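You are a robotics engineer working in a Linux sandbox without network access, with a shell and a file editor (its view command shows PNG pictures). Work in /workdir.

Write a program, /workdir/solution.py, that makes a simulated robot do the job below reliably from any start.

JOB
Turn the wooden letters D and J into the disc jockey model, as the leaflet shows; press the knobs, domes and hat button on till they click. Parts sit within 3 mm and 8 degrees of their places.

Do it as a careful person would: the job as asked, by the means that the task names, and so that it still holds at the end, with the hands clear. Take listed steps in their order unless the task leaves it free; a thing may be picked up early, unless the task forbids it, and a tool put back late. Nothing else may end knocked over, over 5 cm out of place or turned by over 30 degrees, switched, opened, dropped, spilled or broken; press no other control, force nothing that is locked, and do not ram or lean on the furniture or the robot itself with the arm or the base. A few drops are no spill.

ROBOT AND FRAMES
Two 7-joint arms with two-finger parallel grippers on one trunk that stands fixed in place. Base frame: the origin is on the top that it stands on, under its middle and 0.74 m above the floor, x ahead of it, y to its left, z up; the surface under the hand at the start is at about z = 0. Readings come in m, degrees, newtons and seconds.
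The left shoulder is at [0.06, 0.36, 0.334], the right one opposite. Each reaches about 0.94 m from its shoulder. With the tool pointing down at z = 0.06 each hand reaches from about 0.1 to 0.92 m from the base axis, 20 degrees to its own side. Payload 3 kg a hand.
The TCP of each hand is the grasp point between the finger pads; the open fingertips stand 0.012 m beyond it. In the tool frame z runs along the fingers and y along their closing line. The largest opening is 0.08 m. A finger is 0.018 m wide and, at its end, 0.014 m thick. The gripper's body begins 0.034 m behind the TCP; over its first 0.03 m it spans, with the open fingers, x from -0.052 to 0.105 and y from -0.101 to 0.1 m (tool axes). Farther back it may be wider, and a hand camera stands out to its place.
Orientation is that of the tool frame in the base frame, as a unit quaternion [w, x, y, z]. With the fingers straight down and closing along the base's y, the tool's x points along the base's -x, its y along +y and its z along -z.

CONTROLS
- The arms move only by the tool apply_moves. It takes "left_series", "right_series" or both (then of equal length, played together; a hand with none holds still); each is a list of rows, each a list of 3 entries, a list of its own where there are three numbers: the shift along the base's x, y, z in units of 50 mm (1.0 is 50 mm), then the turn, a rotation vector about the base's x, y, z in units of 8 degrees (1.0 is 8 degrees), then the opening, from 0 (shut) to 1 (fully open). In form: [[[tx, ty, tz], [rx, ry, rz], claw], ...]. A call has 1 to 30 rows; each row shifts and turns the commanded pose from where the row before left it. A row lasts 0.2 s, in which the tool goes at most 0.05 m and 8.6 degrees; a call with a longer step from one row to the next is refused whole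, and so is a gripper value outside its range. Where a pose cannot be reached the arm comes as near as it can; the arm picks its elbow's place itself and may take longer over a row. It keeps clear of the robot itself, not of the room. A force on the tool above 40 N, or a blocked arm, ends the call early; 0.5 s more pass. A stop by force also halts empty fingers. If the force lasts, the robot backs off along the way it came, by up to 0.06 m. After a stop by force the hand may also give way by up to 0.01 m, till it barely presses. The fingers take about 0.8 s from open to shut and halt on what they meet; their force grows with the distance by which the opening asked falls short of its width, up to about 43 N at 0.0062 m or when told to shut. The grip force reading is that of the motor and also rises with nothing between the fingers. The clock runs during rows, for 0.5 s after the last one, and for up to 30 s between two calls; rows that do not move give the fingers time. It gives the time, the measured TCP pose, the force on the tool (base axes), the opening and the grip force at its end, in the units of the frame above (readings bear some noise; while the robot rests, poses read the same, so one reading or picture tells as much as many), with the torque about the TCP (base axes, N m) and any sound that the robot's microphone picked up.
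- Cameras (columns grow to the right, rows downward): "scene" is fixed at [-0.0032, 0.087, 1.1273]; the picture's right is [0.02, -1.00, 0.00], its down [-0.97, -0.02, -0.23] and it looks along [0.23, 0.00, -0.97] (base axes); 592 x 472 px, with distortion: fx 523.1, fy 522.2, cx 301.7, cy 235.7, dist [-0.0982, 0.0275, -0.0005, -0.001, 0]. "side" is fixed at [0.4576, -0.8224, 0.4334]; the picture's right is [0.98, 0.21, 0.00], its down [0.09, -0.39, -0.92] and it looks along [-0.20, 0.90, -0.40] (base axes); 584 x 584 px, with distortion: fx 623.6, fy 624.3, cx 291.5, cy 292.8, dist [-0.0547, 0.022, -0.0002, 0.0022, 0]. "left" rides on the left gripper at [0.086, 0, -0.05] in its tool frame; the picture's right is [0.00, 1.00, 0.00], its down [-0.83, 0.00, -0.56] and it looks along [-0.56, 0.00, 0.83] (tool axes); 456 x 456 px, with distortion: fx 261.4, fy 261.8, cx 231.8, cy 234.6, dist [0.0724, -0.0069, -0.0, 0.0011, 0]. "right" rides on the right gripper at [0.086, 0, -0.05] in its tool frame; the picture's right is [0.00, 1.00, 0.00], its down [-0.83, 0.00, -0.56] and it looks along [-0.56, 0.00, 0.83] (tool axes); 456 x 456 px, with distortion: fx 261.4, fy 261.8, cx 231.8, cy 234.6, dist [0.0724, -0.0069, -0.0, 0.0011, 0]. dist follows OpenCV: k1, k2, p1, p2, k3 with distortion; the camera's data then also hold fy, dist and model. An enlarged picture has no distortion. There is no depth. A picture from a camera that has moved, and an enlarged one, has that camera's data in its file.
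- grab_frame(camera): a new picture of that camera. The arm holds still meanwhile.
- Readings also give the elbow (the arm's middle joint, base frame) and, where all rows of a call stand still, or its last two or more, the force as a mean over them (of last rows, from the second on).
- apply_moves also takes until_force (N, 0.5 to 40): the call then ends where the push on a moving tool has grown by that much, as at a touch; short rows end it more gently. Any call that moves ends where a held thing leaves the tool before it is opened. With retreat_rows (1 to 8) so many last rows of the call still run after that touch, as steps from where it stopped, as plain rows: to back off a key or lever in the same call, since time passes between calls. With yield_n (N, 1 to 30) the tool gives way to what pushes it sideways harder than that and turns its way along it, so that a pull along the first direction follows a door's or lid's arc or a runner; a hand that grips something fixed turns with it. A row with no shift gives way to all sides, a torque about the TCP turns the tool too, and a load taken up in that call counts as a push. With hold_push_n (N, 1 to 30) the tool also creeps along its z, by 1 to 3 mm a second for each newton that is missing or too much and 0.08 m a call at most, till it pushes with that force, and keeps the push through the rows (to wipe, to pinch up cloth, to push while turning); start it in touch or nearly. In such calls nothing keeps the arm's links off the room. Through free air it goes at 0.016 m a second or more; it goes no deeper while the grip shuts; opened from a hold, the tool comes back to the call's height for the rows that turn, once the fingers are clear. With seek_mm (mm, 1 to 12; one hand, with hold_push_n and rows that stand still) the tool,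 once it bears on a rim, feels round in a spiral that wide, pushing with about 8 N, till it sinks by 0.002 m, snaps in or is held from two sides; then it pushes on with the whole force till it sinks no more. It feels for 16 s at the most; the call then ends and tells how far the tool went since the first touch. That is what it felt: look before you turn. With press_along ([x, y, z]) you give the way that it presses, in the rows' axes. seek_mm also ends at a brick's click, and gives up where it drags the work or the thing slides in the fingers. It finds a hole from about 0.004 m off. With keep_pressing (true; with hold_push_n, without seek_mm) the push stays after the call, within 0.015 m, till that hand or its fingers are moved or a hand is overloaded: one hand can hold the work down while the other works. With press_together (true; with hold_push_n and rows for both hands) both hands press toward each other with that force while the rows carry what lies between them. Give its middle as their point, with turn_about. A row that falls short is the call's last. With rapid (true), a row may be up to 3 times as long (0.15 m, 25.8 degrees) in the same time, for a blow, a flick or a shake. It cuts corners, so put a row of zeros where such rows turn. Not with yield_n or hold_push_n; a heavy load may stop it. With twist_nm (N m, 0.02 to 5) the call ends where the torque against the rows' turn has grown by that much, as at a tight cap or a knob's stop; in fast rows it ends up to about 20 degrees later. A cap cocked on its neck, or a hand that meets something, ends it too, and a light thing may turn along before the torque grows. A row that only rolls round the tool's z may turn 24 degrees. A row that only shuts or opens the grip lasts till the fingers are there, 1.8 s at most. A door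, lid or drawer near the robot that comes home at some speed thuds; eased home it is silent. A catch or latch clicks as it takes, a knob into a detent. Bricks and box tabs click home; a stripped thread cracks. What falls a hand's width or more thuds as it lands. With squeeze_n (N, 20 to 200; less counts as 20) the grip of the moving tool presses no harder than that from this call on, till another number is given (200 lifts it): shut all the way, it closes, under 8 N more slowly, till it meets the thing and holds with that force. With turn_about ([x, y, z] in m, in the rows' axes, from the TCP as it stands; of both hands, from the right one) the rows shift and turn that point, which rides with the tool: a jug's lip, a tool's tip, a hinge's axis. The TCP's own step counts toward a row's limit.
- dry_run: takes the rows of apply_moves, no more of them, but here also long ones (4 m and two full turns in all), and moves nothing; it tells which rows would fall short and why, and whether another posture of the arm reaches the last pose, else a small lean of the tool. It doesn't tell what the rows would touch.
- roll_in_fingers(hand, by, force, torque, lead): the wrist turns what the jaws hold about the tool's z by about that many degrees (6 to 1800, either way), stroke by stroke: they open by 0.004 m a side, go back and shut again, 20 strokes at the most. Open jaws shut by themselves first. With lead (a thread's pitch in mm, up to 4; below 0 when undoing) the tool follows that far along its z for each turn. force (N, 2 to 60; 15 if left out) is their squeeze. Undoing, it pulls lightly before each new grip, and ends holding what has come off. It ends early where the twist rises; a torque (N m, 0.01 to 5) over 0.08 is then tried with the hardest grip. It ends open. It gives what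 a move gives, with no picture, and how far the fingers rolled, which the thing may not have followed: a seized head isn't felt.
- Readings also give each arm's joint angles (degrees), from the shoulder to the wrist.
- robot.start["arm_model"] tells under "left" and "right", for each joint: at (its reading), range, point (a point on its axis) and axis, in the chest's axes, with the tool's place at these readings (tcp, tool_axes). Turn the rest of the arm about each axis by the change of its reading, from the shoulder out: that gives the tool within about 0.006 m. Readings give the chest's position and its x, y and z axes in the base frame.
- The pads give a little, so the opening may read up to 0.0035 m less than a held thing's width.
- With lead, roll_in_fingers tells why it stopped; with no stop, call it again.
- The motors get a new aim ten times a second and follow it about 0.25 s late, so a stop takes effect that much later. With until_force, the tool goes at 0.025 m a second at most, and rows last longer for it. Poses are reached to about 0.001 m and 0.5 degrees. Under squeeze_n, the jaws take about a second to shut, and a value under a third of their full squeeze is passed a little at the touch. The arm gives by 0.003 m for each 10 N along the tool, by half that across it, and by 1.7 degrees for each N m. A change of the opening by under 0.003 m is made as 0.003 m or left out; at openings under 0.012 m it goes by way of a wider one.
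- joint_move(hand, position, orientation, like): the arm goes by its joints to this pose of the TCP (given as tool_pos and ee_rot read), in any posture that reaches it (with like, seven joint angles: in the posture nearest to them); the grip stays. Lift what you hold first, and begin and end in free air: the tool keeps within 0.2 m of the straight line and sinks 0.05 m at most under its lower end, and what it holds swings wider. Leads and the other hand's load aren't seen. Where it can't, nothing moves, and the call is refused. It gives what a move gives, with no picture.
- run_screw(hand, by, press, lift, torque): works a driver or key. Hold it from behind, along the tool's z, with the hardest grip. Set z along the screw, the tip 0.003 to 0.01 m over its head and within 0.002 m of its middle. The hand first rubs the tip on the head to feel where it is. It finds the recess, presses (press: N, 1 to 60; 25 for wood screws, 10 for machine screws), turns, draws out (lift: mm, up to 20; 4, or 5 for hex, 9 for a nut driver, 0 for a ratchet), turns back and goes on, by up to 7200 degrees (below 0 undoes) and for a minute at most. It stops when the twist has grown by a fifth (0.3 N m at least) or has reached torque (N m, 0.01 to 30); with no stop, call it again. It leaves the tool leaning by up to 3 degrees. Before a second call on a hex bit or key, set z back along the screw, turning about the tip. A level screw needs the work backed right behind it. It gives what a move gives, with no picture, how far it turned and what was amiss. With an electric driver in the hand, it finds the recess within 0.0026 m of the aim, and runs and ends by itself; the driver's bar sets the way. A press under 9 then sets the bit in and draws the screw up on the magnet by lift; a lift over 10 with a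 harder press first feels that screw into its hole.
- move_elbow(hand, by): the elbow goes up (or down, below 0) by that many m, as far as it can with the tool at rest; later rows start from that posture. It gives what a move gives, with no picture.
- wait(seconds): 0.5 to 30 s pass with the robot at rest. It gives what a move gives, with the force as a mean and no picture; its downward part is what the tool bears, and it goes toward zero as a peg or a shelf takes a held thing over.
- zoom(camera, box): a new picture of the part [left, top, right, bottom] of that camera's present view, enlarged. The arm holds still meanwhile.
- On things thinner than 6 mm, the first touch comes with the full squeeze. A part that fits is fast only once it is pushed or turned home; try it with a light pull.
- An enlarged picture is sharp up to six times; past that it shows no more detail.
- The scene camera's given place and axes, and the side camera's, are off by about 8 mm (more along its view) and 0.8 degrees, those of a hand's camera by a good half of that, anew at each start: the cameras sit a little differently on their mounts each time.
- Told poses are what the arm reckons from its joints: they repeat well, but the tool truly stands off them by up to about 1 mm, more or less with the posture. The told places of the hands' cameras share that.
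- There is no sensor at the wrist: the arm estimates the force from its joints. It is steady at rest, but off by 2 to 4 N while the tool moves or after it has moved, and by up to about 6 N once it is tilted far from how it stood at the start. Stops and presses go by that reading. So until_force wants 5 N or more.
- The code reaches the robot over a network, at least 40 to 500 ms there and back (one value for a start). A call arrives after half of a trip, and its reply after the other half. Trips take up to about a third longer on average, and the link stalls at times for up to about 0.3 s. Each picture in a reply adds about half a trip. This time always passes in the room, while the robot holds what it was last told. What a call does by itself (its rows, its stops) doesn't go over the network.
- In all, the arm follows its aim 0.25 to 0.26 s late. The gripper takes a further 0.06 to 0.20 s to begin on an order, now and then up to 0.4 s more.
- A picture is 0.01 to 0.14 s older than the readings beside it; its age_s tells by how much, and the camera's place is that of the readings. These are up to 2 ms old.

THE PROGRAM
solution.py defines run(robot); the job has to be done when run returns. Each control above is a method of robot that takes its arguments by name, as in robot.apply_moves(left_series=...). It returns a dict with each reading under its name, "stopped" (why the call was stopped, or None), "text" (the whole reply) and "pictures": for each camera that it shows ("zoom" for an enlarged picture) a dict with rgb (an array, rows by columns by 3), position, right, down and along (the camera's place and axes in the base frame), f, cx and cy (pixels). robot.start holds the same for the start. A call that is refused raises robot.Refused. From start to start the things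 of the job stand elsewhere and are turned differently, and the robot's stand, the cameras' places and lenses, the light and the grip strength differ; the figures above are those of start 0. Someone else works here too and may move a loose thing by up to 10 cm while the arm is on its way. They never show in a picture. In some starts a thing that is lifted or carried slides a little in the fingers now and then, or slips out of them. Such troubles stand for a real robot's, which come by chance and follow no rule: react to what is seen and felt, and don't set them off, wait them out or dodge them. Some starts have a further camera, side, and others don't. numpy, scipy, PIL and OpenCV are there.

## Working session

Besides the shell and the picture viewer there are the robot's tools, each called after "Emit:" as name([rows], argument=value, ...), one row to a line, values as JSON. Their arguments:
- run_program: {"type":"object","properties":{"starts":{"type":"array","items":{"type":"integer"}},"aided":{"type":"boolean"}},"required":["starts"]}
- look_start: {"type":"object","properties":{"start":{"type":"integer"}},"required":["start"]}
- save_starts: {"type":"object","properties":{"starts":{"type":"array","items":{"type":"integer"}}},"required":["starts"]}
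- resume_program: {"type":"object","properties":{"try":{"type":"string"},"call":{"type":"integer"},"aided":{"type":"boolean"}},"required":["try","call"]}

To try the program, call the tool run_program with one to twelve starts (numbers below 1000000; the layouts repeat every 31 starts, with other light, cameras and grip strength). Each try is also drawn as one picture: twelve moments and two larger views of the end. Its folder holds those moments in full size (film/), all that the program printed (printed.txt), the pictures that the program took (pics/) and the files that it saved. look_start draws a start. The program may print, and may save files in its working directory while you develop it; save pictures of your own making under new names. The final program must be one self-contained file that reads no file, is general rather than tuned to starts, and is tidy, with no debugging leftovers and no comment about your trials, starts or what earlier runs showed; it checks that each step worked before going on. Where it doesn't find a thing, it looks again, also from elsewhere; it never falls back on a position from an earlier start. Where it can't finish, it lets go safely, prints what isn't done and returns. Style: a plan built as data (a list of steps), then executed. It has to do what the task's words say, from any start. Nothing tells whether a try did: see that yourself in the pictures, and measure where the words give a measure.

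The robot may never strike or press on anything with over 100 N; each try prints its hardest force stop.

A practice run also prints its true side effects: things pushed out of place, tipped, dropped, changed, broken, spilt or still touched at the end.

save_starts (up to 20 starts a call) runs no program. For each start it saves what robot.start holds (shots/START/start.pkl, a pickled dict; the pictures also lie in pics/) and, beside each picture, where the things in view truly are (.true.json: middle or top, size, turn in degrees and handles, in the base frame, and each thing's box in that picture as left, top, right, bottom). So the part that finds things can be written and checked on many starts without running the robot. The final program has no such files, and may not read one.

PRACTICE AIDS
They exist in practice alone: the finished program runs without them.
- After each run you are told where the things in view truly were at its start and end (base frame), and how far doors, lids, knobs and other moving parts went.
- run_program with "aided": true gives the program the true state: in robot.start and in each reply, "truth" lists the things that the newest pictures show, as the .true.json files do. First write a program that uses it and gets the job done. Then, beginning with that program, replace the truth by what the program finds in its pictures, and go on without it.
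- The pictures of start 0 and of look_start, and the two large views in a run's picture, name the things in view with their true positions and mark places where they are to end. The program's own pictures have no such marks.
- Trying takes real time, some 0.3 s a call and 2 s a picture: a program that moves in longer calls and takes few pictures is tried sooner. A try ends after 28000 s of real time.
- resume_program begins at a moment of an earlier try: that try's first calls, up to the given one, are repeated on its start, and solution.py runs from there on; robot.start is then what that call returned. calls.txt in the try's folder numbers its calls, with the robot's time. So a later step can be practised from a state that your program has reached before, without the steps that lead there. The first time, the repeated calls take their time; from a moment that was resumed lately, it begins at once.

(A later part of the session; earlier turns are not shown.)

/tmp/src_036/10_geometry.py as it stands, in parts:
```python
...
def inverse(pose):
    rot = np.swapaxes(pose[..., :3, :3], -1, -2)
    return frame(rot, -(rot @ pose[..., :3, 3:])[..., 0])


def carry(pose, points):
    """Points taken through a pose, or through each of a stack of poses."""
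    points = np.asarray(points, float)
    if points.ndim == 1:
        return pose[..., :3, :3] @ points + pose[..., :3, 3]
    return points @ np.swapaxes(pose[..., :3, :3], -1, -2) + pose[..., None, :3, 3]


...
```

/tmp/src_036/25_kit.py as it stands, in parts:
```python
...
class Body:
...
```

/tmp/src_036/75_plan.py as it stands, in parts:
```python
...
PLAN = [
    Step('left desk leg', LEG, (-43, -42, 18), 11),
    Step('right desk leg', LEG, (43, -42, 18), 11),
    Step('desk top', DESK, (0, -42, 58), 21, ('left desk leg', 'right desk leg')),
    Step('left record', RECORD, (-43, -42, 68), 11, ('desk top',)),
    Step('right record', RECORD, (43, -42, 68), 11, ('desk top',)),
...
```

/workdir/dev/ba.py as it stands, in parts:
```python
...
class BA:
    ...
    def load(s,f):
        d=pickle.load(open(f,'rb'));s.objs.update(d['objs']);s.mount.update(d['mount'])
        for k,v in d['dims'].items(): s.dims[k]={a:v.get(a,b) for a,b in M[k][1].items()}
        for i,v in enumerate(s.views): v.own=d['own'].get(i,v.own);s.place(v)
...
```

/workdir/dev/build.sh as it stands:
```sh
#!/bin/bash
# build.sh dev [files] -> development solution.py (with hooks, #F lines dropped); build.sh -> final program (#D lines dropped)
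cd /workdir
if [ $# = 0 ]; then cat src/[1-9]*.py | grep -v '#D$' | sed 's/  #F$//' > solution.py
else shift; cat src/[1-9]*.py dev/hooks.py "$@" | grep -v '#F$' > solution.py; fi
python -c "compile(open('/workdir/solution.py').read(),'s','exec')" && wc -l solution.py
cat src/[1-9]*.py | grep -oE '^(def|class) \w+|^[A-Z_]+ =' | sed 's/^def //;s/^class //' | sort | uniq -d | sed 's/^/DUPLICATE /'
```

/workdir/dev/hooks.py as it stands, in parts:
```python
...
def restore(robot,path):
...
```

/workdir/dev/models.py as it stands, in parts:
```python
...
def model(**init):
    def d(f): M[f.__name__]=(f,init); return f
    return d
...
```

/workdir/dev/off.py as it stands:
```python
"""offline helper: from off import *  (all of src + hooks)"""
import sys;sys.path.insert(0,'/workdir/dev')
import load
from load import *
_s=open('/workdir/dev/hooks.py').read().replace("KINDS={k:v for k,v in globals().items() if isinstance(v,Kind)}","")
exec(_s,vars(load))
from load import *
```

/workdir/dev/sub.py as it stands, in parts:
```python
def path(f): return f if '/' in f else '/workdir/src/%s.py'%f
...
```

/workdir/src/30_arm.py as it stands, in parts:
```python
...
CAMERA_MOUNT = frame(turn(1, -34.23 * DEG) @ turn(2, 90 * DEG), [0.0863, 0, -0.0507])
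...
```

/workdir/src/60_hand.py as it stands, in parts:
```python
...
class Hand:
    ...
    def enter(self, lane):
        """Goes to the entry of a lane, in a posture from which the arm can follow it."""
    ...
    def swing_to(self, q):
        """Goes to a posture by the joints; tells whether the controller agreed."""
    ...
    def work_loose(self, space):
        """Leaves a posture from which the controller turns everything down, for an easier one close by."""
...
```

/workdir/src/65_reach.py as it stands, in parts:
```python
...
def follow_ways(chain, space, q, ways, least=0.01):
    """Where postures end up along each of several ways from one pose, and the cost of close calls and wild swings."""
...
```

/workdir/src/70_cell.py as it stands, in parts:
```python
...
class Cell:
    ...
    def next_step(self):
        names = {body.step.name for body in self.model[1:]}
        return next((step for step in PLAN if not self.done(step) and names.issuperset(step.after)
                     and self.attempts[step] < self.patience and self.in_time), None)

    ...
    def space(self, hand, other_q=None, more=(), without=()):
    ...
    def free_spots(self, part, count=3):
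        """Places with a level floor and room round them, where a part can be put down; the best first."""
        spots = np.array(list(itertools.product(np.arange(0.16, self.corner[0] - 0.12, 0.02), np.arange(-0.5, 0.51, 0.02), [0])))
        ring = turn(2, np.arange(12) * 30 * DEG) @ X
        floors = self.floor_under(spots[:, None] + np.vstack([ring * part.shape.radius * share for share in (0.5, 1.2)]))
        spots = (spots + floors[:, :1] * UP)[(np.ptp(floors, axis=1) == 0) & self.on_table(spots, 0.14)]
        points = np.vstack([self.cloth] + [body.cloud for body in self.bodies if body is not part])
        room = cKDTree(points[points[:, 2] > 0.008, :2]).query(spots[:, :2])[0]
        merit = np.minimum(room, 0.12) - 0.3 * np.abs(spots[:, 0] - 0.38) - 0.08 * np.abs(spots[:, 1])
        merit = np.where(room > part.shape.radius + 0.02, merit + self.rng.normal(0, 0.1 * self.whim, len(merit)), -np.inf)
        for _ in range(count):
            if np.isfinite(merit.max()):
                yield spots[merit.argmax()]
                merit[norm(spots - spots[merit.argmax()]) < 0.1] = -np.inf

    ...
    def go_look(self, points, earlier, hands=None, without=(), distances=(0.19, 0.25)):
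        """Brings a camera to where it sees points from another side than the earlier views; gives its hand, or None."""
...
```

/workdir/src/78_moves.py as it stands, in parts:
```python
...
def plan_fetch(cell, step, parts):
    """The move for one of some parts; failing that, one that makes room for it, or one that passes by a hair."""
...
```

```bash
cd /workdir && sed -i 's/np.arange(0.16, self.corner\[0\] - 0.12, 0.02)/np.arange(0.2, self.corner[0] - 0.12, 0.02)/' src/70_cell.py && cat > tmp/s1.py <<'E'
"""route success with the present margins: teleporting stub robot"""
import sys;sys.path.insert(0,'/workdir/tmp')
from p1 import *
class Stub:
    class Refused(Exception): pass
    def __init__(s,c): s.c=c;s.n=0;s.refuse=0
    def joint_move(s,hand,position,orientation,like):
        if s.refuse: s.refuse-=1;raise s.Refused('stub')
        s.n+=1
        return {'text':'','stopped':None,hand+'_tool_pos':position,hand+'_ee_rot':orientation,hand+'_joint angles':like}
    def dry_run(s,**k): return {'text':'every row is in reach'}
    def apply_moves(s,**k): return {'text':'','stopped':None}
import load
fr=load.find_route;stat=[]
def find_route(*a):
    t=time.time();r=fr(*a);stat.append((r is not None,time.time()-t,len(r or ())));return r
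load.find_route=find_route
os.chdir('/tmp')
for run in sys.argv[1:]:
  for cp in (7,12,15):
    try: c=restore(None,f'/workdir/runs/{run}/cp_s{cp}.pkl')
    except FileNotFoundError: continue
    c.robot=Stub(c);stat.clear();t0=time.time();res=[]
    for h in c.hands: h.trail=[]
    st=c.next_step.__func__ and PLAN[cp+1]
    m=plan_fetch(c,st,[b for b in c.loose if b.kind is st.kind]);h=m.hand
    try:
        h.enter(m.lanes[0]);res.append('in')
        q=follow_ways(h.chain,c.space(h),h.q[None],[[*m.lanes[0].ways[0][::-1],m.lanes[0].pose,*m.lanes[0].ways[1]]],0)[0][0][0];h.swing_to(q)
        c.loose.remove(m.part);h.load=h.gripped=Body(m.part.kind,inverse(m.lanes[0].grasp));h.load_width=0
        h.enter(m.lanes[1]);res.append('over')
    except NoWay as e: res.append(str(e))
    views=[]
    for k in range(3):
        hh=c.go_look(c.model[-1].cloud,views,without=[c.model[-1]]);res.append(hh and hh.side)
        if hh: views.append(types.SimpleNamespace(eye=carry(hh.pose,CAMERA_MOUNT[:3,3])))
    q0=h.q;h.refused=5;c.robot.refuse=2;h.work_loose(c.space(h))
    print(run,cp,res,'routes',[(int(a),round(b,1),n) for a,b,n in stat],'%.0fs'%(time.time()-t0),flush=True)
E
(python tmp/s1.py 036_start34 036_start33 036_start40 2>&1 | grep -v refused | cut -c1-330 > /tmp/o1 &  python tmp/s1.py 036_start101 036_start105 036_start41 2>&1 | grep -v refused | cut -c1-330 > /tmp/o2; wait; cat /tmp/o1 /tmp/o2)
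```

```text
[ 490|  11|   9|360]    worked loose right [ 0.53  0.27  0.37 -2.09  0.18  1.91 -1.59] [ 0.53  0.27  0.37 -2.09  0.18  1.91 -1.59]
036_start34 7 ['in', 'over', 'right', 'right', 'right'] routes [(1, 0.0, 2), (1, 0.1, 2), (1, 0.6, 3), (1, 0.0, 1), (1, 0.0, 1), (1, 0.0, 1), (1, 0.0, 1)] 11s
[ 760|  16|  13|530]    worked loose left [-0.72  0.16  0.15 -2.11 -0.39  1.8   1.36] [-0.72  0.16  0.15 -2.11 -0.39  1.8   1.36]
036_start34 12 ['in', 'over', 'left', 'left', 'left'] routes [(1, 0.2, 3), (1, 0.1, 2), (1, 0.0, 1), (1, 0.0, 1), (1, 0.0, 1), (1, 0.0, 1)] 5s
[ 872|  21|  18|616]    worked loose right [ 0.31  0.14  0.16 -2.11  0.78  1.72 -0.44] [ 0.31  0.14  0.16 -2.11  0.78  1.72 -0.44]
036_start34 15 ['in', 'over', 'right', 'right', 'right'] routes [(1, 0.1, 2), (1, 0.1, 2), (1, 0.3, 2), (1, 0.1, 2), (1, 0.3, 4), (1, 0.0, 1)] 6s
[ 659|  23|  19|399]    worked loose left [-1.02 -0.31 -0.47 -2.83  0.59  2.26 -0.93] [-1.02 -0.31 -0.47 -2.83  0.59  2.26 -0.93]
036_start33 7 ['in', 'over', 'left', 'left', 'left'] routes [(1, 0.1, 2), (1, 0.1, 2), (1, 0.0, 2), (1, 0.0, 1), (1, 0.0, 1), (1, 0.0, 1)] 1s
[ 954|  24|  21|570]    worked loose right [ 0.56  0.27  0.25 -1.98  0.4   1.87 -1.13] [ 0.56  0.27  0.25 -1.98  0.4   1.87 -1.13]
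036_start33 12 ['in', 'over', 'right', 'right', 'right'] routes [(1, 0.1, 2), (1, 0.1, 2), (1, 0.0, 2), (1, 0.0, 1), (1, 0.1, 2), (1, 0.0, 1)] 2s
[1150|  33|  29|686]    worked loose right [ 0.77 -0.24  0.1  -2.44  0.52  2.31 -2.04] [ 0.77 -0.24  0.1  -2.44  0.52  2.31 -2.04]
036_start33 15 ['in', 'over', 'right', 'right', 'right'] routes [(1, 0.0, 2), (1, 0.5, 3), (1, 0.6, 3), (1, 0.2, 2), (1, 0.0, 1), (1, 0.1, 2), (1, 0.0, 1)] 9s
[ 477|  56|  45|338]    worked loose left [-1.32  0.81  0.21 -1.2  -0.12  1.45 -1.85] [-1.32  0.81  0.21 -1.2  -0.12  1.45 -1.85]
036_start40 7 ['in', 'over', 'left', 'left', 'left'] routes [(1, 0.1, 2), (1, 0.5, 2), (1, 0.0, 1), (1, 0.1, 1), (1, 0.1, 1), (1, 0.0, 1)] 23s
[ 786|  59|  48|513]    worked loose right [ 0.21 -0.05 -0.03 -2.42  0.47  1.85 -1.13] [ 0.21 -0.05 -0.03 -2.42  0.47  1.85 -1.13]
036_start40 12 ['in', 'over', 'right', 'right', 'right'] routes [(1, 0.1, 2), (1, 0.2, 2), (1, 0.0, 1), (1, 0.0, 1), (1, 0.1, 2), (1, 0.0, 1)] 3s
[ 998|  63|  53|641]    worked loose left [-1.29  0.73  0.15 -1.05  0.19  1.32 -1.39] [-1.29  0.73  0.15 -1.05  0.19  1.32 -1.39]
036_start40 15 ['in', 'over', 'left', 'left', 'left'] routes [(1, 0.0, 2), (1, 0.0, 1), (1, 0.0, 1), (1, 0.3, 2), (1, 0.0, 1), (1, 0.1, 2), (1, 0.0, 1)] 4s
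[1082|  65|  58|538]    worked loose right [ 1.22  0.81 -0.18 -1.19  0.39  1.58  1.62] [ 1.22  0.81 -0.18 -1.19  0.39  1.58  1.62]
036_start101 7 ['in', 'over', 'right', 'right', 'right'] routes [(1, 0.0, 2), (1, 0.3, 3), (1, 0.1, 2), (1, 0.0, 1), (1, 0.0, 1), (1, 0.0, 1), (1, 0.0, 1)] 65s
[1628|  68|  61|782]    worked loose right [ 0.82  0.22  0.32 -2.16 -0.29  2.72  0.7 ] [ 0.82  0.22  0.32 -2.16 -0.29  2.72  0.7 ]
036_start101 12 ['in', 'over', 'right', 'right', 'right'] routes [(1, 0.0, 2), (1, 0.1, 2), (1, 0.0, 1), (1, 0.0, 1), (1, 0.1, 2), (1, 0.0, 1)] 3s
[1809|  73|  65|891]    worked loose left [-0.23 -0.7   0.06 -2.74 -0.2   1.94  0.21] [-0.23 -0.7   0.06 -2.74 -0.2   1.94  0.21]
036_start101 15 ['in', 'over', 'left', 'left', 'left'] routes [(1, 0.3, 3), (1, 0.0, 1), (1, 0.1, 1), (1, 0.1, 2), (1, 0.0, 1), (1, 0.0, 1), (1, 0.0, 1)] 5s
[ 658|  78|  70|362]    worked loose left [-0.59 -0.08 -0.1  -2.56 -0.46  2.03  1.36] [-0.59 -0.08 -0.1  -2.56 -0.46  2.03  1.36]
036_start105 7 ['in', 'over', 'left', 'left', 'left'] routes [(1, 0.0, 1), (1, 0.1, 2), (1, 0.1, 2), (1, 0.0, 1), (1, 0.1, 2), (1, 0.0, 1)] 5s
[1174|  81|  72|582]    worked loose left [-0.87 -0.16 -0.32 -2.52  0.47  2.04 -1.16] [-0.87 -0.16 -0.32 -2.52  0.47  2.04 -1.16]
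036_start105 12 ['in', 'over', 'left', 'left', 'left'] routes [(1, 0.1, 2), (1, 0.1, 2), (1, 0.0, 1), (1, 0.0, 1), (1, 0.0, 1), (1, 0.0, 1)] 3s
[1326|  86|  78|674]    worked loose left [-0.77  0.2  -0.02 -1.81 -0.19  1.32  1.82] [-0.77  0.2  -0.02 -1.81 -0.19  1.32  1.82]
036_start105 15 ['in', 'over', 'left', 'left', 'left'] routes [(1, 0.1, 2), (1, 0.5, 4), (1, 0.3, 2), (1, 0.0, 1), (1, 0.0, 1), (1, 0.0, 1)] 5s
[ 443|  91|  82|324]    worked loose right [ 0.85  0.69  0.15 -1.42 -0.06  1.45 -1.59] [ 0.85  0.69  0.15 -1.42 -0.06  1.45 -1.59]
036_start41 7 ['in', 'over', 'right', 'right', 'right'] routes [(1, 0.0, 2), (1, 0.1, 2), (1, 0.1, 3), (1, 0.1, 2), (1, 0.0, 1), (1, 0.0, 1), (1, 0.0, 1)] 5s
[ 630|  93|  83|460]    worked loose right [ 1.16  0.25  0.33 -2.27 -0.98  1.8   0.25] [ 1.16  0.25  0.33 -2.27 -0.98  1.8   0.25]
036_start41 12 ['in', 'over', 'right', 'right', 'right'] routes [(1, 0.0, 2), (1, 0.0, 1), (1, 0.3, 2), (1, 0.0, 2), (1, 0.1, 2), (1, 0.2, 2), (1, 0.0, 1)] 2s
[ 733|  98|  88|545]    worked loose left [-0.71 -0.49 -0.31 -2.7   0.06  2.54 -0.93] [-0.71 -0.49 -0.31 -2.7   0.06  2.54 -0.93]
036_start41 15 ['in', 'over', 'left', 'left', 'left'] routes [(1, 0.0, 2), (1, 0.1, 2), (1, 0.3, 3), (1, 0.1, 2), (1, 0.0, 1), (1, 0.0, 1), (1, 0.0, 1)] 5s
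```

```bash
cd /workdir && dev/build.sh dev
```

```text
3245 solution.py
```

Emit:
run_program(starts=[49,50,52,53,54,55,56,58,60,61,76,66])

```text
start 49: the program ran to its end; ended at 1216 s after 796 calls; force stops 0; side effects: none; picture: runs/037_start49/film.png
truly, at the start (base frame, m): model stage middle [0.345, 0.137, 0.015], turned -95.0 degrees; toy speaker middle [0.514, 0.521, 0.035], turned 105.0 degrees; desk leg middle [0.283, 0.625, 0.031], turned 99.0 degrees; toy record middle [0.327, 0.324, 0.011], turned 154.0 degrees; toy speaker middle [0.418, 0.366, 0.041], turned 66.0 degrees; desk leg middle [0.372, 0.44, 0.037], turned -90.0 degrees; toy record middle [0.146, 0.521, 0.005], turned 145.0 degrees; desk top middle [0.305, 0.452, 0.015], turned -90.0 degrees; mixer block middle [0.29, 0.57, 0.011], turned -73.0 degrees; trouser block middle [0.372, -0.066, 0.034], turned -52.0 degrees; shirt block middle [0.278, -0.223, 0.03], turned 149.0 degrees; reaching arm middle [0.153, -0.22, 0.006], turned 172.0 degrees; raised arm middle [0.438, -0.01, 0.008], turned -158.0 degrees; j-shaped head middle [0.1, 0.007, 0.031], turned -122.0 degrees; d-shaped hat middle [0.303, -0.105, 0.031], turned 107.0 degrees; toy headphones middle [0.456, -0.13, 0.017], turned -9.0 degrees
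truly, at the end (base frame, m): model stage middle [0.345, 0.137, 0.015], turned -95.0 degrees; toy speaker middle [0.367, 0.039, 0.053], turned -96.0 degrees; desk leg middle [0.307, 0.184, 0.049], turned 51.0 degrees; toy record middle [0.307, 0.184, 0.073], turned 132.0 degrees; toy speaker middle [0.384, 0.23, 0.053], turned -96.0 degrees; desk leg middle [0.3, 0.098, 0.049], turned 153.0 degrees; toy record middle [0.299, 0.098, 0.073], turned 30.0 degrees; desk top middle [0.303, 0.141, 0.067], turned 85.0 degrees; mixer block middle [0.303, 0.141, 0.079], turned 86.0 degrees; trouser block middle [0.37, 0.135, 0.046], turned -95.0 degrees; shirt block middle [0.37, 0.135, 0.088], turned -95.0 degrees; reaching arm middle [0.35, 0.172, 0.094], turned -96.0 degrees; raised arm middle [0.366, 0.096, 0.11], turned -95.0 degrees; j-shaped head middle [0.37, 0.135, 0.134], turned -95.0 degrees; d-shaped hat middle [0.37, 0.136, 0.182], turned 85.0 degrees; toy headphones middle [0.371, 0.136, 0.164], turned -95.0 degrees
The disc jockey model is complete.

start 50: the program ran to its end; ended at 2365 s after 1234 calls; force stops 0; side effects: none; picture: runs/037_start50/film.png
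truly, at the start (base frame, m): model stage middle [0.335, -0.196, 0.015], turned 20.0 degrees; toy speaker middle [0.423, 0.217, 0.041], turned 60.0 degrees; desk leg middle [0.415, -0.05, 0.031], turned 177.0 degrees; toy record middle [0.531, 0.25, 0.005], turned -144.0 degrees; toy speaker middle [0.44, 0.025, 0.041], turned -90.0 degrees; desk leg middle [0.365, 0.148, 0.037], turned -85.0 degrees; toy record middle [0.522, 0.142, 0.005], turned 39.0 degrees; desk top middle [0.305, 0.152, 0.015], turned -90.0 degrees; mixer block middle [0.237, 0.284, 0.011], turned 158.0 degrees; trouser block middle [0.556, -0.503, 0.028], turned 134.0 degrees; shirt block middle [0.24, -0.455, 0.03], turned -90.0 degrees; reaching arm middle [0.256, -0.535, 0.012], turned -90.0 degrees; raised arm middle [0.47, -0.339, 0.025], turned 83.0 degrees; j-shaped head middle [0.47, -0.417, 0.037], turned -152.0 degrees; d-shaped hat middle [0.366, -0.42, 0.031], turned 20.0 degrees; toy headphones middle [0.362, -0.598, 0.025], turned 154.0 degrees
truly, at the end (base frame, m): model stage middle [0.335, -0.196, 0.015], turned 20.0 degrees; toy speaker middle [0.416, -0.135, 0.053], turned 19.0 degrees; desk leg middle [0.39, -0.221, 0.049], turned 170.0 degrees; toy record middle [0.309, -0.249, 0.073], turned -148.0 degrees; toy speaker middle [0.235, -0.2, 0.053], turned 20.0 degrees; desk leg middle [0.309, -0.249, 0.049], turned -89.0 degrees; toy record middle [0.39, -0.221, 0.073], turned 27.0 degrees; desk top middle [0.349, -0.235, 0.067], turned 20.0 degrees; mixer block middle [0.35, -0.235, 0.079], turned -160.0 degrees; trouser block middle [0.327, -0.173, 0.046], turned -160.0 degrees; shirt block middle [0.327, -0.172, 0.088], turned -160.0 degrees; reaching arm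 middle [0.303, -0.205, 0.093], turned 20.0 degrees; raised arm middle [0.365, -0.159, 0.11], turned 20.0 degrees; j-shaped head middle [0.328, -0.172, 0.134], turned 19.0 degrees; d-shaped hat middle [0.328, -0.172, 0.182], turned -161.0 degrees; toy headphones middle [0.328, -0.171, 0.164], turned -161.0 degrees
shirt: a part has slipped out of the right hand
hat button: the part does not go home
hat button: the part does not go home
hat button: the part does not go home
hat button: there is no way to take the part
The disc jockey model is complete.

start 52: the program ran to its end; ended at 1547 s after 857 calls; force stops 0; side effects: none; picture: runs/037_start52/film.png
truly, at the start (base frame, m): model stage middle [0.34, 0.08, 0.015], turned -90.0 degrees; toy speaker middle [0.421, 0.474, 0.041], turned 104.0 degrees; desk leg middle [0.237, 0.528, 0.031], turned -15.0 degrees; toy record middle [0.483, 0.482, 0.009], turned -3.0 degrees; toy speaker middle [0.466, -0.009, 0.035], turned -80.0 degrees; desk leg middle [0.372, 0.39, 0.037], turned -90.0 degrees; toy record middle [0.376, 0.27, 0.011], turned -27.0 degrees; desk top middle [0.305, 0.402, 0.015], turned -90.0 degrees; mixer block middle [0.31, 0.28, 0.017], turned -90.0 degrees; trouser block middle [0.37, -0.057, 0.025], turned -179.0 degrees; shirt block middle [0.239, -0.175, 0.03], turned -178.0 degrees; reaching arm middle [0.255, -0.285, 0.012], turned -90.0 degrees; raised arm middle [0.477, -0.321, 0.008], turned -18.0 degrees; j-shaped head middle [0.545, -0.251, 0.031], turned 40.0 degrees; d-shaped hat middle [0.349, -0.201, 0.031], turned 146.0 degrees; toy headphones middle [0.422, -0.318, 0.021], turned 58.0 degrees
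truly, at the end (base frame, m): model stage middle [0.34, 0.079, 0.015], turned -90.0 degrees; toy speaker middle [0.37, 0.175, 0.053], turned -90.0 degrees; desk leg middle [0.298, 0.037, 0.049], turned -99.0 degrees; toy record middle [0.298, 0.037, 0.073], turned -28.0 degrees; toy speaker middle [0.37, -0.017, 0.053], turned -90.0 degrees; desk leg middle [0.298, 0.123, 0.049], turned 177.0 degrees; toy record middle [0.298, 0.123, 0.073], turned -45.0 degrees; desk top middle [0.298, 0.08, 0.067], turned 90.0 degrees; mixer block middle [0.298, 0.08, 0.079], turned -91.0 degrees; trouser block middle [0.364, 0.08, 0.046], turned -90.0 degrees; shirt block middle [0.364, 0.08, 0.088], turned -91.0 degrees; reaching arm middle [0.342, 0.114, 0.093], turned -91.0 degrees; raised arm middle [0.363, 0.04, 0.11], turned -91.0 degrees; j-shaped head middle [0.364, 0.08, 0.134], turned -90.0 degrees; d-shaped hat middle [0.365, 0.08, 0.182], turned -90.0 degrees; toy headphones middle [0.365, 0.08, 0.164], turned -90.0 degrees
right record: a part has slipped out of the left hand
headphones: the part lies otherwise than planned for
The disc jockey model is complete.

start 53: the program ran to its end; ended at 2072 s after 1223 calls; force stops 0; side effects: none; picture: runs/037_start53/film.png
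truly, at the start (base frame, m): model stage middle [0.353, -0.17, 0.015], turned -89.0 degrees; toy speaker middle [0.203, 0.307, 0.035], turned -63.0 degrees; desk leg middle [0.208, -0.092, 0.031], turned -28.0 degrees; toy record middle [0.305, 0.295, 0.005], turned -1.0 degrees; toy speaker middle [0.311, 0.008, 0.041], turned -115.0 degrees; desk leg middle [0.392, 0.135, 0.037], turned 78.0 degrees; toy record middle [0.419, 0.315, 0.005], turned 136.0 degrees; desk top middle [0.305, 0.152, 0.015], turned -90.0 degrees; mixer block middle [0.407, 0.198, 0.017], turned -46.0 degrees; trouser block middle [0.225, -0.338, 0.034], turned 50.0 degrees; shirt block middle [0.233, -0.486, 0.03], turned -165.0 degrees; reaching arm middle [0.256, -0.535, 0.012], turned -90.0 degrees; raised arm middle [0.301, -0.319, 0.021], turned 88.0 degrees; j-shaped head middle [0.546, -0.459, 0.031], turned 95.0 degrees; d-shaped hat middle [0.339, -0.404, 0.031], turned 47.0 degrees; toy headphones middle [0.377, -0.508, 0.017], turned -19.0 degrees
truly, at the end (base frame, m): model stage middle [0.353, -0.171, 0.015], turned -89.0 degrees; toy speaker middle [0.384, -0.267, 0.053], turned -91.0 degrees; desk leg middle [0.311, -0.214, 0.049], turned -52.0 degrees; toy record middle [0.311, -0.214, 0.073], turned -63.0 degrees; toy speaker middle [0.382, -0.075, 0.053], turned -89.0 degrees; desk leg middle [0.311, -0.128, 0.049], turned 126.0 degrees; toy record middle [0.311, -0.128, 0.072], turned 34.0 degrees; desk top middle [0.311, -0.172, 0.067], turned -90.0 degrees; mixer block middle [0.311, -0.172, 0.079], turned -90.0 degrees; trouser block middle [0.377, -0.17, 0.046], turned 90.0 degrees; shirt block middle [0.377, -0.17, 0.088], turned -89.0 degrees; reaching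 arm middle [0.354, -0.137, 0.092], turned -90.0 degrees; raised arm middle [0.378, -0.21, 0.11], turned -89.0 degrees; j-shaped head middle [0.377, -0.17, 0.134], turned -89.0 degrees; d-shaped hat middle [0.378, -0.17, 0.182], turned 91.0 degrees; toy headphones middle [0.378, -0.17, 0.164], turned 91.0 degrees
front knob: the part is not where it was
hat button: the left hand met something
Not done: reaching arm

start 54: the program ran to its end; ended at 1328 s after 817 calls; force stops 0; side effects: none; picture: runs/037_start54/film.png
truly, at the start (base frame, m): model stage middle [0.29, 0.08, 0.015], turned -90.0 degrees; toy speaker middle [0.199, 0.557, 0.035], turned -165.0 degrees; desk leg middle [0.378, 0.319, 0.037], turned 143.0 degrees; toy record middle [0.509, 0.35, 0.005], turned -9.0 degrees; toy speaker middle [0.445, 0.471, 0.038], turned -86.0 degrees; desk leg middle [0.356, 0.421, 0.037], turned -163.0 degrees; toy record middle [0.414, 0.177, 0.005], turned -89.0 degrees; desk top middle [0.254, 0.399, 0.015], turned -89.0 degrees; mixer block middle [0.322, 0.527, 0.011], turned -174.0 degrees; trouser block middle [0.214, -0.086, 0.034], turned -150.0 degrees; shirt block middle [0.19, -0.205, 0.03], turned -90.0 degrees; reaching arm middle [0.206, -0.285, 0.012], turned -90.0 degrees; raised arm middle [0.265, -0.121, 0.028], turned -90.0 degrees; j-shaped head middle [0.534, -0.226, 0.031], turned -97.0 degrees; d-shaped hat middle [0.257, -0.221, 0.031], turned 161.0 degrees; toy headphones middle [0.407, -0.17, 0.016], turned -174.0 degrees
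truly, at the end (base frame, m): model stage middle [0.29, 0.081, 0.015], turned -90.0 degrees; toy speaker middle [0.321, -0.015, 0.053], turned -91.0 degrees; desk leg middle [0.248, 0.038, 0.049], turned 45.0 degrees; toy record middle [0.248, 0.037, 0.073], turned 114.0 degrees; toy speaker middle [0.32, 0.177, 0.053], turned -89.0 degrees; desk leg middle [0.248, 0.124, 0.049], turned 150.0 degrees; toy record middle [0.248, 0.123, 0.073], turned -71.0 degrees; desk top middle [0.248, 0.08, 0.067], turned 90.0 degrees; mixer block middle [0.248, 0.08, 0.079], turned 90.0 degrees; trouser block middle [0.314, 0.081, 0.046], turned 90.0 degrees; shirt block middle [0.314, 0.081, 0.088], turned 90.0 degrees; reaching arm middle [0.292, 0.115, 0.093], turned -90.0 degrees; raised arm middle [0.315, 0.041, 0.11], turned -90.0 degrees; j-shaped head middle [0.314, 0.081, 0.134], turned -90.0 degrees; d-shaped hat middle [0.314, 0.081, 0.182], turned 91.0 degrees; toy headphones middle [0.315, 0.081, 0.164], turned -89.0 degrees
The disc jockey model is complete.

start 55: the program ran to its end; ended at 1426 s after 836 calls; force stops 0; side effects: none; picture: runs/037_start55/film.png
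truly, at the start (base frame, m): model stage middle [0.34, -0.07, 0.015], turned -90.0 degrees; toy speaker middle [0.451, 0.153, 0.041], turned 117.0 degrees; desk leg middle [0.57, 0.213, 0.031], turned 129.0 degrees; toy record middle [0.235, 0.303, 0.011], turned -90.0 degrees; toy speaker middle [0.399, 0.396, 0.035], turned -3.0 degrees; desk leg middle [0.403, 0.224, 0.037], turned 154.0 degrees; toy record middle [0.186, 0.388, 0.005], turned -104.0 degrees; desk top middle [0.305, 0.252, 0.015], turned -90.0 degrees; mixer block middle [0.468, 0.014, 0.011], turned 138.0 degrees; trouser block middle [0.191, 0.023, 0.028], turned 115.0 degrees; shirt block middle [0.251, -0.324, 0.03], turned 48.0 degrees; reaching arm middle [0.24, -0.425, 0.012], turned -14.0 degrees; raised arm middle [0.319, -0.481, 0.02], turned -91.0 degrees; j-shaped head middle [0.222, -0.058, 0.031], turned 64.0 degrees; d-shaped hat middle [0.356, -0.329, 0.031], turned 80.0 degrees; toy headphones middle [0.389, -0.412, 0.038], turned 6.0 degrees
truly, at the end (base frame, m): model stage middle [0.34, -0.07, 0.015], turned -90.0 degrees; toy speaker middle [0.37, 0.026, 0.053], turned -90.0 degrees; desk leg middle [0.298, -0.027, 0.049], turned 132.0 degrees; toy record middle [0.298, -0.027, 0.073], turned -165.0 degrees; toy speaker middle [0.37, -0.166, 0.053], turned -90.0 degrees; desk leg middle [0.298, -0.113, 0.049], turned 89.0 degrees; toy record middle [0.298, -0.113, 0.073], turned 167.0 degrees; desk top middle [0.298, -0.07, 0.067], turned -90.0 degrees; mixer block middle [0.298, -0.071, 0.079], turned 90.0 degrees; trouser block middle [0.364, -0.07, 0.046], turned -91.0 degrees; shirt block middle [0.364, -0.07, 0.088], turned 88.0 degrees; reaching arm middle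 [0.343, -0.036, 0.093], turned -92.0 degrees; raised arm middle [0.363, -0.11, 0.11], turned -92.0 degrees; j-shaped head middle [0.365, -0.07, 0.134], turned -91.0 degrees; d-shaped hat middle [0.365, -0.071, 0.182], turned 89.0 degrees; toy headphones middle [0.365, -0.071, 0.164], turned -91.0 degrees
right record: the left arm finds no way there
right record: the left arm finds no way there
The disc jockey model is complete.

start 56: the program ran to its end; ended at 1541 s after 908 calls; force stops 0; side effects: none; picture: runs/037_start56/film.png
truly, at the start (base frame, m): model stage middle [0.379, 0.137, 0.015], turned -98.0 degrees; toy speaker middle [0.28, 0.502, 0.041], turned 28.0 degrees; desk leg middle [0.318, 0.614, 0.031], turned -23.0 degrees; toy record middle [0.123, 0.549, 0.005], turned -103.0 degrees; toy speaker middle [0.364, 0.506, 0.041], turned -61.0 degrees; desk leg middle [0.372, 0.44, 0.037], turned -90.0 degrees; toy record middle [0.235, 0.427, 0.011], turned -90.0 degrees; desk top middle [0.307, 0.379, 0.015], turned 81.0 degrees; mixer block middle [0.563, 0.448, 0.011], turned 17.0 degrees; trouser block middle [0.235, 0.092, 0.028], turned 28.0 degrees; shirt block middle [0.254, -0.109, 0.03], turned 176.0 degrees; reaching arm middle [0.255, -0.235, 0.012], turned -90.0 degrees; raised arm middle [0.342, -0.235, 0.025], turned -162.0 degrees; j-shaped head middle [0.426, -0.241, 0.037], turned -28.0 degrees; d-shaped hat middle [0.36, -0.166, 0.031], turned 50.0 degrees; toy headphones middle [0.531, -0.177, 0.011], turned -89.0 degrees
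truly, at the end (base frame, m): model stage middle [0.379, 0.137, 0.015], turned -98.0 degrees; toy speaker middle [0.422, 0.228, 0.053], turned -98.0 degrees; desk leg middle [0.343, 0.185, 0.049], turned -164.0 degrees; toy record middle [0.343, 0.185, 0.073], turned 144.0 degrees; toy speaker middle [0.396, 0.038, 0.053], turned -98.0 degrees; desk leg middle [0.331, 0.1, 0.049], turned -126.0 degrees; toy record middle [0.331, 0.1, 0.073], turned -178.0 degrees; desk top middle [0.337, 0.142, 0.067], turned -98.0 degrees; mixer block middle [0.337, 0.143, 0.079], turned -97.0 degrees; trouser block middle [0.403, 0.133, 0.046], turned 82.0 degrees; shirt block middle [0.403, 0.133, 0.088], turned 84.0 degrees; reaching arm middle [0.384, 0.17, 0.093], turned -96.0 degrees; raised arm middle [0.399, 0.094, 0.11], turned -96.0 degrees; j-shaped head middle [0.403, 0.133, 0.134], turned -96.0 degrees; d-shaped hat middle [0.403, 0.133, 0.182], turned -97.0 degrees; toy headphones middle [0.403, 0.133, 0.164], turned 82.0 degrees
rear knob: the part is not where it was
The disc jockey model is complete.

start 58: the program ran to its end; ended at 1583 s after 952 calls; force stops 0; side effects: none; picture: runs/037_start58/film.png
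truly, at the start (base frame, m): model stage middle [0.357, 0.021, 0.015], turned 95.0 degrees; toy speaker middle [0.539, 0.255, 0.035], turned 131.0 degrees; desk leg middle [0.381, 0.469, 0.012], turned -4.0 degrees; toy record middle [0.145, 0.19, 0.005], turned 83.0 degrees; toy speaker middle [0.242, 0.199, 0.041], turned -163.0 degrees; desk leg middle [0.388, 0.321, 0.037], turned -91.0 degrees; toy record middle [0.223, 0.033, 0.005], turned 92.0 degrees; desk top middle [0.305, 0.365, 0.015], turned -99.0 degrees; mixer block middle [0.301, 0.519, 0.011], turned -68.0 degrees; trouser block middle [0.196, -0.148, 0.033], turned 22.0 degrees; shirt block middle [0.243, -0.225, 0.03], turned -103.0 degrees; reaching arm middle [0.256, -0.335, 0.012], turned -90.0 degrees; raised arm middle [0.333, -0.154, 0.025], turned -151.0 degrees; j-shaped head middle [0.37, -0.36, 0.037], turned -101.0 degrees; d-shaped hat middle [0.315, -0.298, 0.031], turned 83.0 degrees; toy headphones middle [0.524, -0.292, 0.011], turned 73.0 degrees
truly, at the end (base frame, m): model stage middle [0.357, 0.021, 0.015], turned 96.0 degrees; toy speaker middle [0.318, 0.114, 0.053], turned 95.0 degrees; desk leg middle [0.395, 0.067, 0.049], turned -156.0 degrees; toy record middle [0.395, 0.067, 0.073], turned -32.0 degrees; toy speaker middle [0.337, -0.077, 0.053], turned 95.0 degrees; desk leg middle [0.403, -0.018, 0.049], turned -119.0 degrees; toy record middle [0.403, -0.018, 0.073], turned 37.0 degrees; desk top middle [0.399, 0.024, 0.067], turned 96.0 degrees; mixer block middle [0.399, 0.024, 0.079], turned 95.0 degrees; trouser block middle [0.333, 0.018, 0.046], turned 96.0 degrees; shirt block middle [0.334, 0.018, 0.088], turned -84.0 degrees; reaching arm middle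 [0.36, -0.013, 0.093], turned 96.0 degrees; raised arm middle [0.329, 0.058, 0.11], turned 96.0 degrees; j-shaped head middle [0.334, 0.018, 0.134], turned 96.0 degrees; d-shaped hat middle [0.334, 0.018, 0.182], turned 95.0 degrees; toy headphones middle [0.334, 0.017, 0.164], turned -84.0 degrees
desk top: the part does not go home
left speaker: the model is not where it was
left speaker: the model is not where it was
The disc jockey model is complete.

start 60: the program ran to its end; ended at 1361 s after 782 calls; force stops 0; side effects: none; picture: runs/037_start60/film.png
truly, at the start (base frame, m): model stage middle [0.336, 0.061, 0.015], turned -91.0 degrees; toy speaker middle [0.422, 0.562, 0.035], turned 69.0 degrees; desk leg middle [0.448, 0.421, 0.037], turned 98.0 degrees; toy record middle [0.21, 0.178, 0.005], turned 21.0 degrees; toy speaker middle [0.591, 0.344, 0.035], turned 24.0 degrees; desk leg middle [0.304, 0.292, 0.037], turned -70.0 degrees; toy record middle [0.466, 0.305, 0.011], turned -122.0 degrees; desk top middle [0.305, 0.402, 0.015], turned -90.0 degrees; mixer block middle [0.214, 0.533, 0.011], turned -160.0 degrees; trouser block middle [0.471, -0.038, 0.028], turned 147.0 degrees; shirt block middle [0.249, -0.214, 0.03], turned -89.0 degrees; reaching arm middle [0.265, -0.293, 0.012], turned -89.0 degrees; raised arm middle [0.285, -0.112, 0.025], turned 24.0 degrees; j-shaped head middle [0.608, -0.18, 0.031], turned -137.0 degrees; d-shaped hat middle [0.34, -0.233, 0.031], turned 170.0 degrees; toy headphones middle [0.468, -0.176, 0.017], turned 150.0 degrees
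truly, at the end (base frame, m): model stage middle [0.336, 0.061, 0.015], turned -91.0 degrees; toy speaker middle [0.367, 0.156, 0.053], turned -91.0 degrees; desk leg middle [0.294, 0.105, 0.049], turned 41.0 degrees; toy record middle [0.294, 0.105, 0.073], turned -49.0 degrees; toy speaker middle [0.365, -0.035, 0.053], turned -91.0 degrees; desk leg middle [0.294, 0.019, 0.049], turned -98.0 degrees; toy record middle [0.293, 0.019, 0.073], turned 122.0 degrees; desk top middle [0.294, 0.062, 0.067], turned 89.0 degrees; mixer block middle [0.294, 0.062, 0.079], turned 89.0 degrees; trouser block middle [0.36, 0.061, 0.046], turned -91.0 degrees; shirt block middle [0.36, 0.061, 0.088], turned -90.0 degrees; reaching arm middle [0.338, 0.095, 0.093], turned -90.0 degrees; raised arm middle [0.36, 0.021, 0.11], turned -90.0 degrees; j-shaped head middle [0.36, 0.061, 0.134], turned -90.0 degrees; d-shaped hat middle [0.36, 0.061, 0.182], turned -90.0 degrees; toy headphones middle [0.36, 0.061, 0.164], turned 90.0 degrees
The disc jockey model is complete.

start 61: the program ran to its end; ended at 1175 s after 796 calls; force stops 0; side effects: none; picture: runs/037_start61/film.png
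truly, at the start (base frame, m): model stage middle [0.338, 0.247, 0.015], turned -89.0 degrees; toy speaker middle [0.467, 0.567, 0.041], turned 72.0 degrees; desk leg middle [0.069, 0.583, 0.031], turned 74.0 degrees; toy record middle [0.144, 0.691, 0.005], turned 94.0 degrees; toy speaker middle [0.38, 0.689, 0.035], turned -78.0 degrees; desk leg middle [0.372, 0.54, 0.037], turned -90.0 degrees; toy record middle [0.469, 0.397, 0.011], turned 119.0 degrees; desk top middle [0.305, 0.552, 0.015], turned -90.0 degrees; mixer block middle [0.27, 0.437, 0.017], turned 14.0 degrees; trouser block middle [0.497, 0.031, 0.02], turned -90.0 degrees; shirt block middle [0.264, -0.041, 0.03], turned 128.0 degrees; reaching arm middle [0.097, -0.124, 0.006], turned -158.0 degrees; raised arm middle [0.295, 0.079, 0.019], turned -20.0 degrees; j-shaped head middle [0.426, -0.157, 0.037], turned 86.0 degrees; d-shaped hat middle [0.391, -0.07, 0.031], turned -127.0 degrees; toy headphones middle [0.462, -0.034, 0.016], turned -134.0 degrees
truly, at the end (base frame, m): model stage middle [0.338, 0.247, 0.015], turned -89.0 degrees; toy speaker middle [0.37, 0.152, 0.053], turned -89.0 degrees; desk leg middle [0.297, 0.203, 0.049], turned -68.0 degrees; toy record middle [0.297, 0.203, 0.073], turned -19.0 degrees; toy speaker middle [0.366, 0.343, 0.053], turned -89.0 degrees; desk leg middle [0.295, 0.289, 0.049], turned -135.0 degrees; toy record middle [0.295, 0.289, 0.073], turned 107.0 degrees; desk top middle [0.296, 0.246, 0.067], turned 91.0 degrees; mixer block middle [0.296, 0.247, 0.079], turned -89.0 degrees; trouser block middle [0.362, 0.247, 0.046], turned 91.0 degrees; shirt block middle [0.362, 0.248, 0.088], turned 91.0 degrees; reaching arm middle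 [0.339, 0.281, 0.093], turned -89.0 degrees; raised arm middle [0.363, 0.208, 0.11], turned -89.0 degrees; j-shaped head middle [0.362, 0.248, 0.134], turned -89.0 degrees; d-shaped hat middle [0.362, 0.248, 0.182], turned -89.0 degrees; toy headphones middle [0.363, 0.248, 0.164], turned -89.0 degrees
The disc jockey model is complete.

start 76: the program ran to its end; ended at 1741 s after 983 calls; force stops 0; side effects: none; picture: runs/037_start76/film.png
truly, at the start (base frame, m): model stage middle [0.34, 0.13, 0.015], turned -90.0 degrees; toy speaker middle [0.465, 0.521, 0.041], turned 48.0 degrees; desk leg middle [0.432, 0.301, 0.037], turned 9.0 degrees; toy record middle [0.147, 0.564, 0.005], turned -74.0 degrees; toy speaker middle [0.462, 0.223, 0.035], turned -3.0 degrees; desk leg middle [0.388, 0.434, 0.037], turned 59.0 degrees; toy record middle [0.463, 0.363, 0.011], turned -76.0 degrees; desk top middle [0.303, 0.452, 0.015], turned -89.0 degrees; mixer block middle [0.397, 0.599, 0.011], turned 14.0 degrees; trouser block middle [0.474, 0.009, 0.012], turned -3.0 degrees; shirt block middle [0.266, -0.143, 0.03], turned -89.0 degrees; reaching arm middle [0.253, -0.223, 0.012], turned -91.0 degrees; raised arm middle [0.449, -0.079, 0.025], turned 150.0 degrees; j-shaped head middle [0.371, -0.056, 0.037], turned -19.0 degrees; d-shaped hat middle [0.366, -0.137, 0.031], turned 124.0 degrees; toy headphones middle [0.486, -0.171, 0.039], turned -23.0 degrees
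truly, at the end (base frame, m): model stage middle [0.339, 0.13, 0.015], turned -90.0 degrees; toy speaker middle [0.369, 0.226, 0.053], turned -91.0 degrees; desk leg middle [0.297, 0.173, 0.049], turned -21.0 degrees; toy record middle [0.297, 0.087, 0.073], turned 155.0 degrees; toy speaker middle [0.369, 0.034, 0.053], turned -90.0 degrees; desk leg middle [0.297, 0.087, 0.049], turned -2.0 degrees; toy record middle [0.297, 0.173, 0.073], turned -1.0 degrees; desk top middle [0.297, 0.13, 0.067], turned 90.0 degrees; mixer block middle [0.297, 0.131, 0.079], turned 90.0 degrees; trouser block middle [0.363, 0.13, 0.046], turned 89.0 degrees; shirt block middle [0.363, 0.13, 0.088], turned -92.0 degrees; reaching arm middle [0.341, 0.165, 0.093], turned -92.0 degrees; raised arm middle [0.362, 0.091, 0.11], turned -92.0 degrees; j-shaped head middle [0.363, 0.13, 0.134], turned -91.0 degrees; d-shaped hat middle [0.363, 0.13, 0.182], turned 89.0 degrees; toy headphones middle [0.363, 0.13, 0.164], turned 89.0 degrees
headphones: the part is not where it was
hat button: it is not clear how the part sits in the fingers
hat button: the left arm finds no way there
left speaker: the part does not go home
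The disc jockey model is complete.

start 66: the program ran to its end; ended at 1399 s after 809 calls; force stops 0; side effects: none; picture: runs/037_start66/film.png
truly, at the start (base frame, m): model stage middle [0.288, -0.069, 0.015], turned 89.0 degrees; toy speaker middle [0.46, 0.119, 0.041], turned -174.0 degrees; desk leg middle [0.252, 0.401, 0.031], turned -105.0 degrees; toy record middle [0.651, 0.315, 0.005], turned -7.0 degrees; toy speaker middle [0.348, 0.416, 0.035], turned -34.0 degrees; desk leg middle [0.372, 0.24, 0.037], turned -90.0 degrees; toy record middle [0.444, 0.006, 0.005], turned -60.0 degrees; desk top middle [0.305, 0.252, 0.015], turned -90.0 degrees; mixer block middle [0.432, 0.237, 0.017], turned -107.0 degrees; trouser block middle [0.27, -0.271, 0.034], turned 86.0 degrees; shirt block middle [0.24, -0.355, 0.03], turned -90.0 degrees; reaching arm middle [0.255, -0.457, 0.012], turned 167.0 degrees; raised arm middle [0.076, -0.152, 0.008], turned -174.0 degrees; j-shaped head middle [0.54, -0.377, 0.031], turned 167.0 degrees; d-shaped hat middle [0.4, -0.345, 0.031], turned -5.0 degrees; toy headphones middle [0.361, -0.299, 0.017], turned -51.0 degrees
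truly, at the end (base frame, m): model stage middle [0.288, -0.069, 0.015], turned 89.0 degrees; toy speaker middle [0.255, -0.164, 0.053], turned 89.0 degrees; desk leg middle [0.331, -0.027, 0.049], turned -30.0 degrees; toy record middle [0.331, -0.027, 0.073], turned -85.0 degrees; toy speaker middle [0.26, 0.028, 0.053], turned 89.0 degrees; desk leg middle [0.329, -0.113, 0.049], turned -53.0 degrees; toy record middle [0.329, -0.113, 0.073], turned 108.0 degrees; desk top middle [0.33, -0.07, 0.067], turned -91.0 degrees; mixer block middle [0.33, -0.07, 0.079], turned -91.0 degrees; trouser block middle [0.264, -0.068, 0.046], turned 89.0 degrees; shirt block middle [0.264, -0.068, 0.088], turned -91.0 degrees; reaching arm middle [0.286, -0.103, 0.093], turned 89.0 degrees; raised arm middle [0.265, -0.028, 0.11], turned 89.0 degrees; j-shaped head middle [0.264, -0.068, 0.134], turned 88.0 degrees; d-shaped hat middle [0.265, -0.069, 0.182], turned 88.0 degrees; toy headphones middle [0.265, -0.068, 0.164], turned -91.0 degrees
reaching arm: the right arm finds no way there
The disc jockey model is complete.
```

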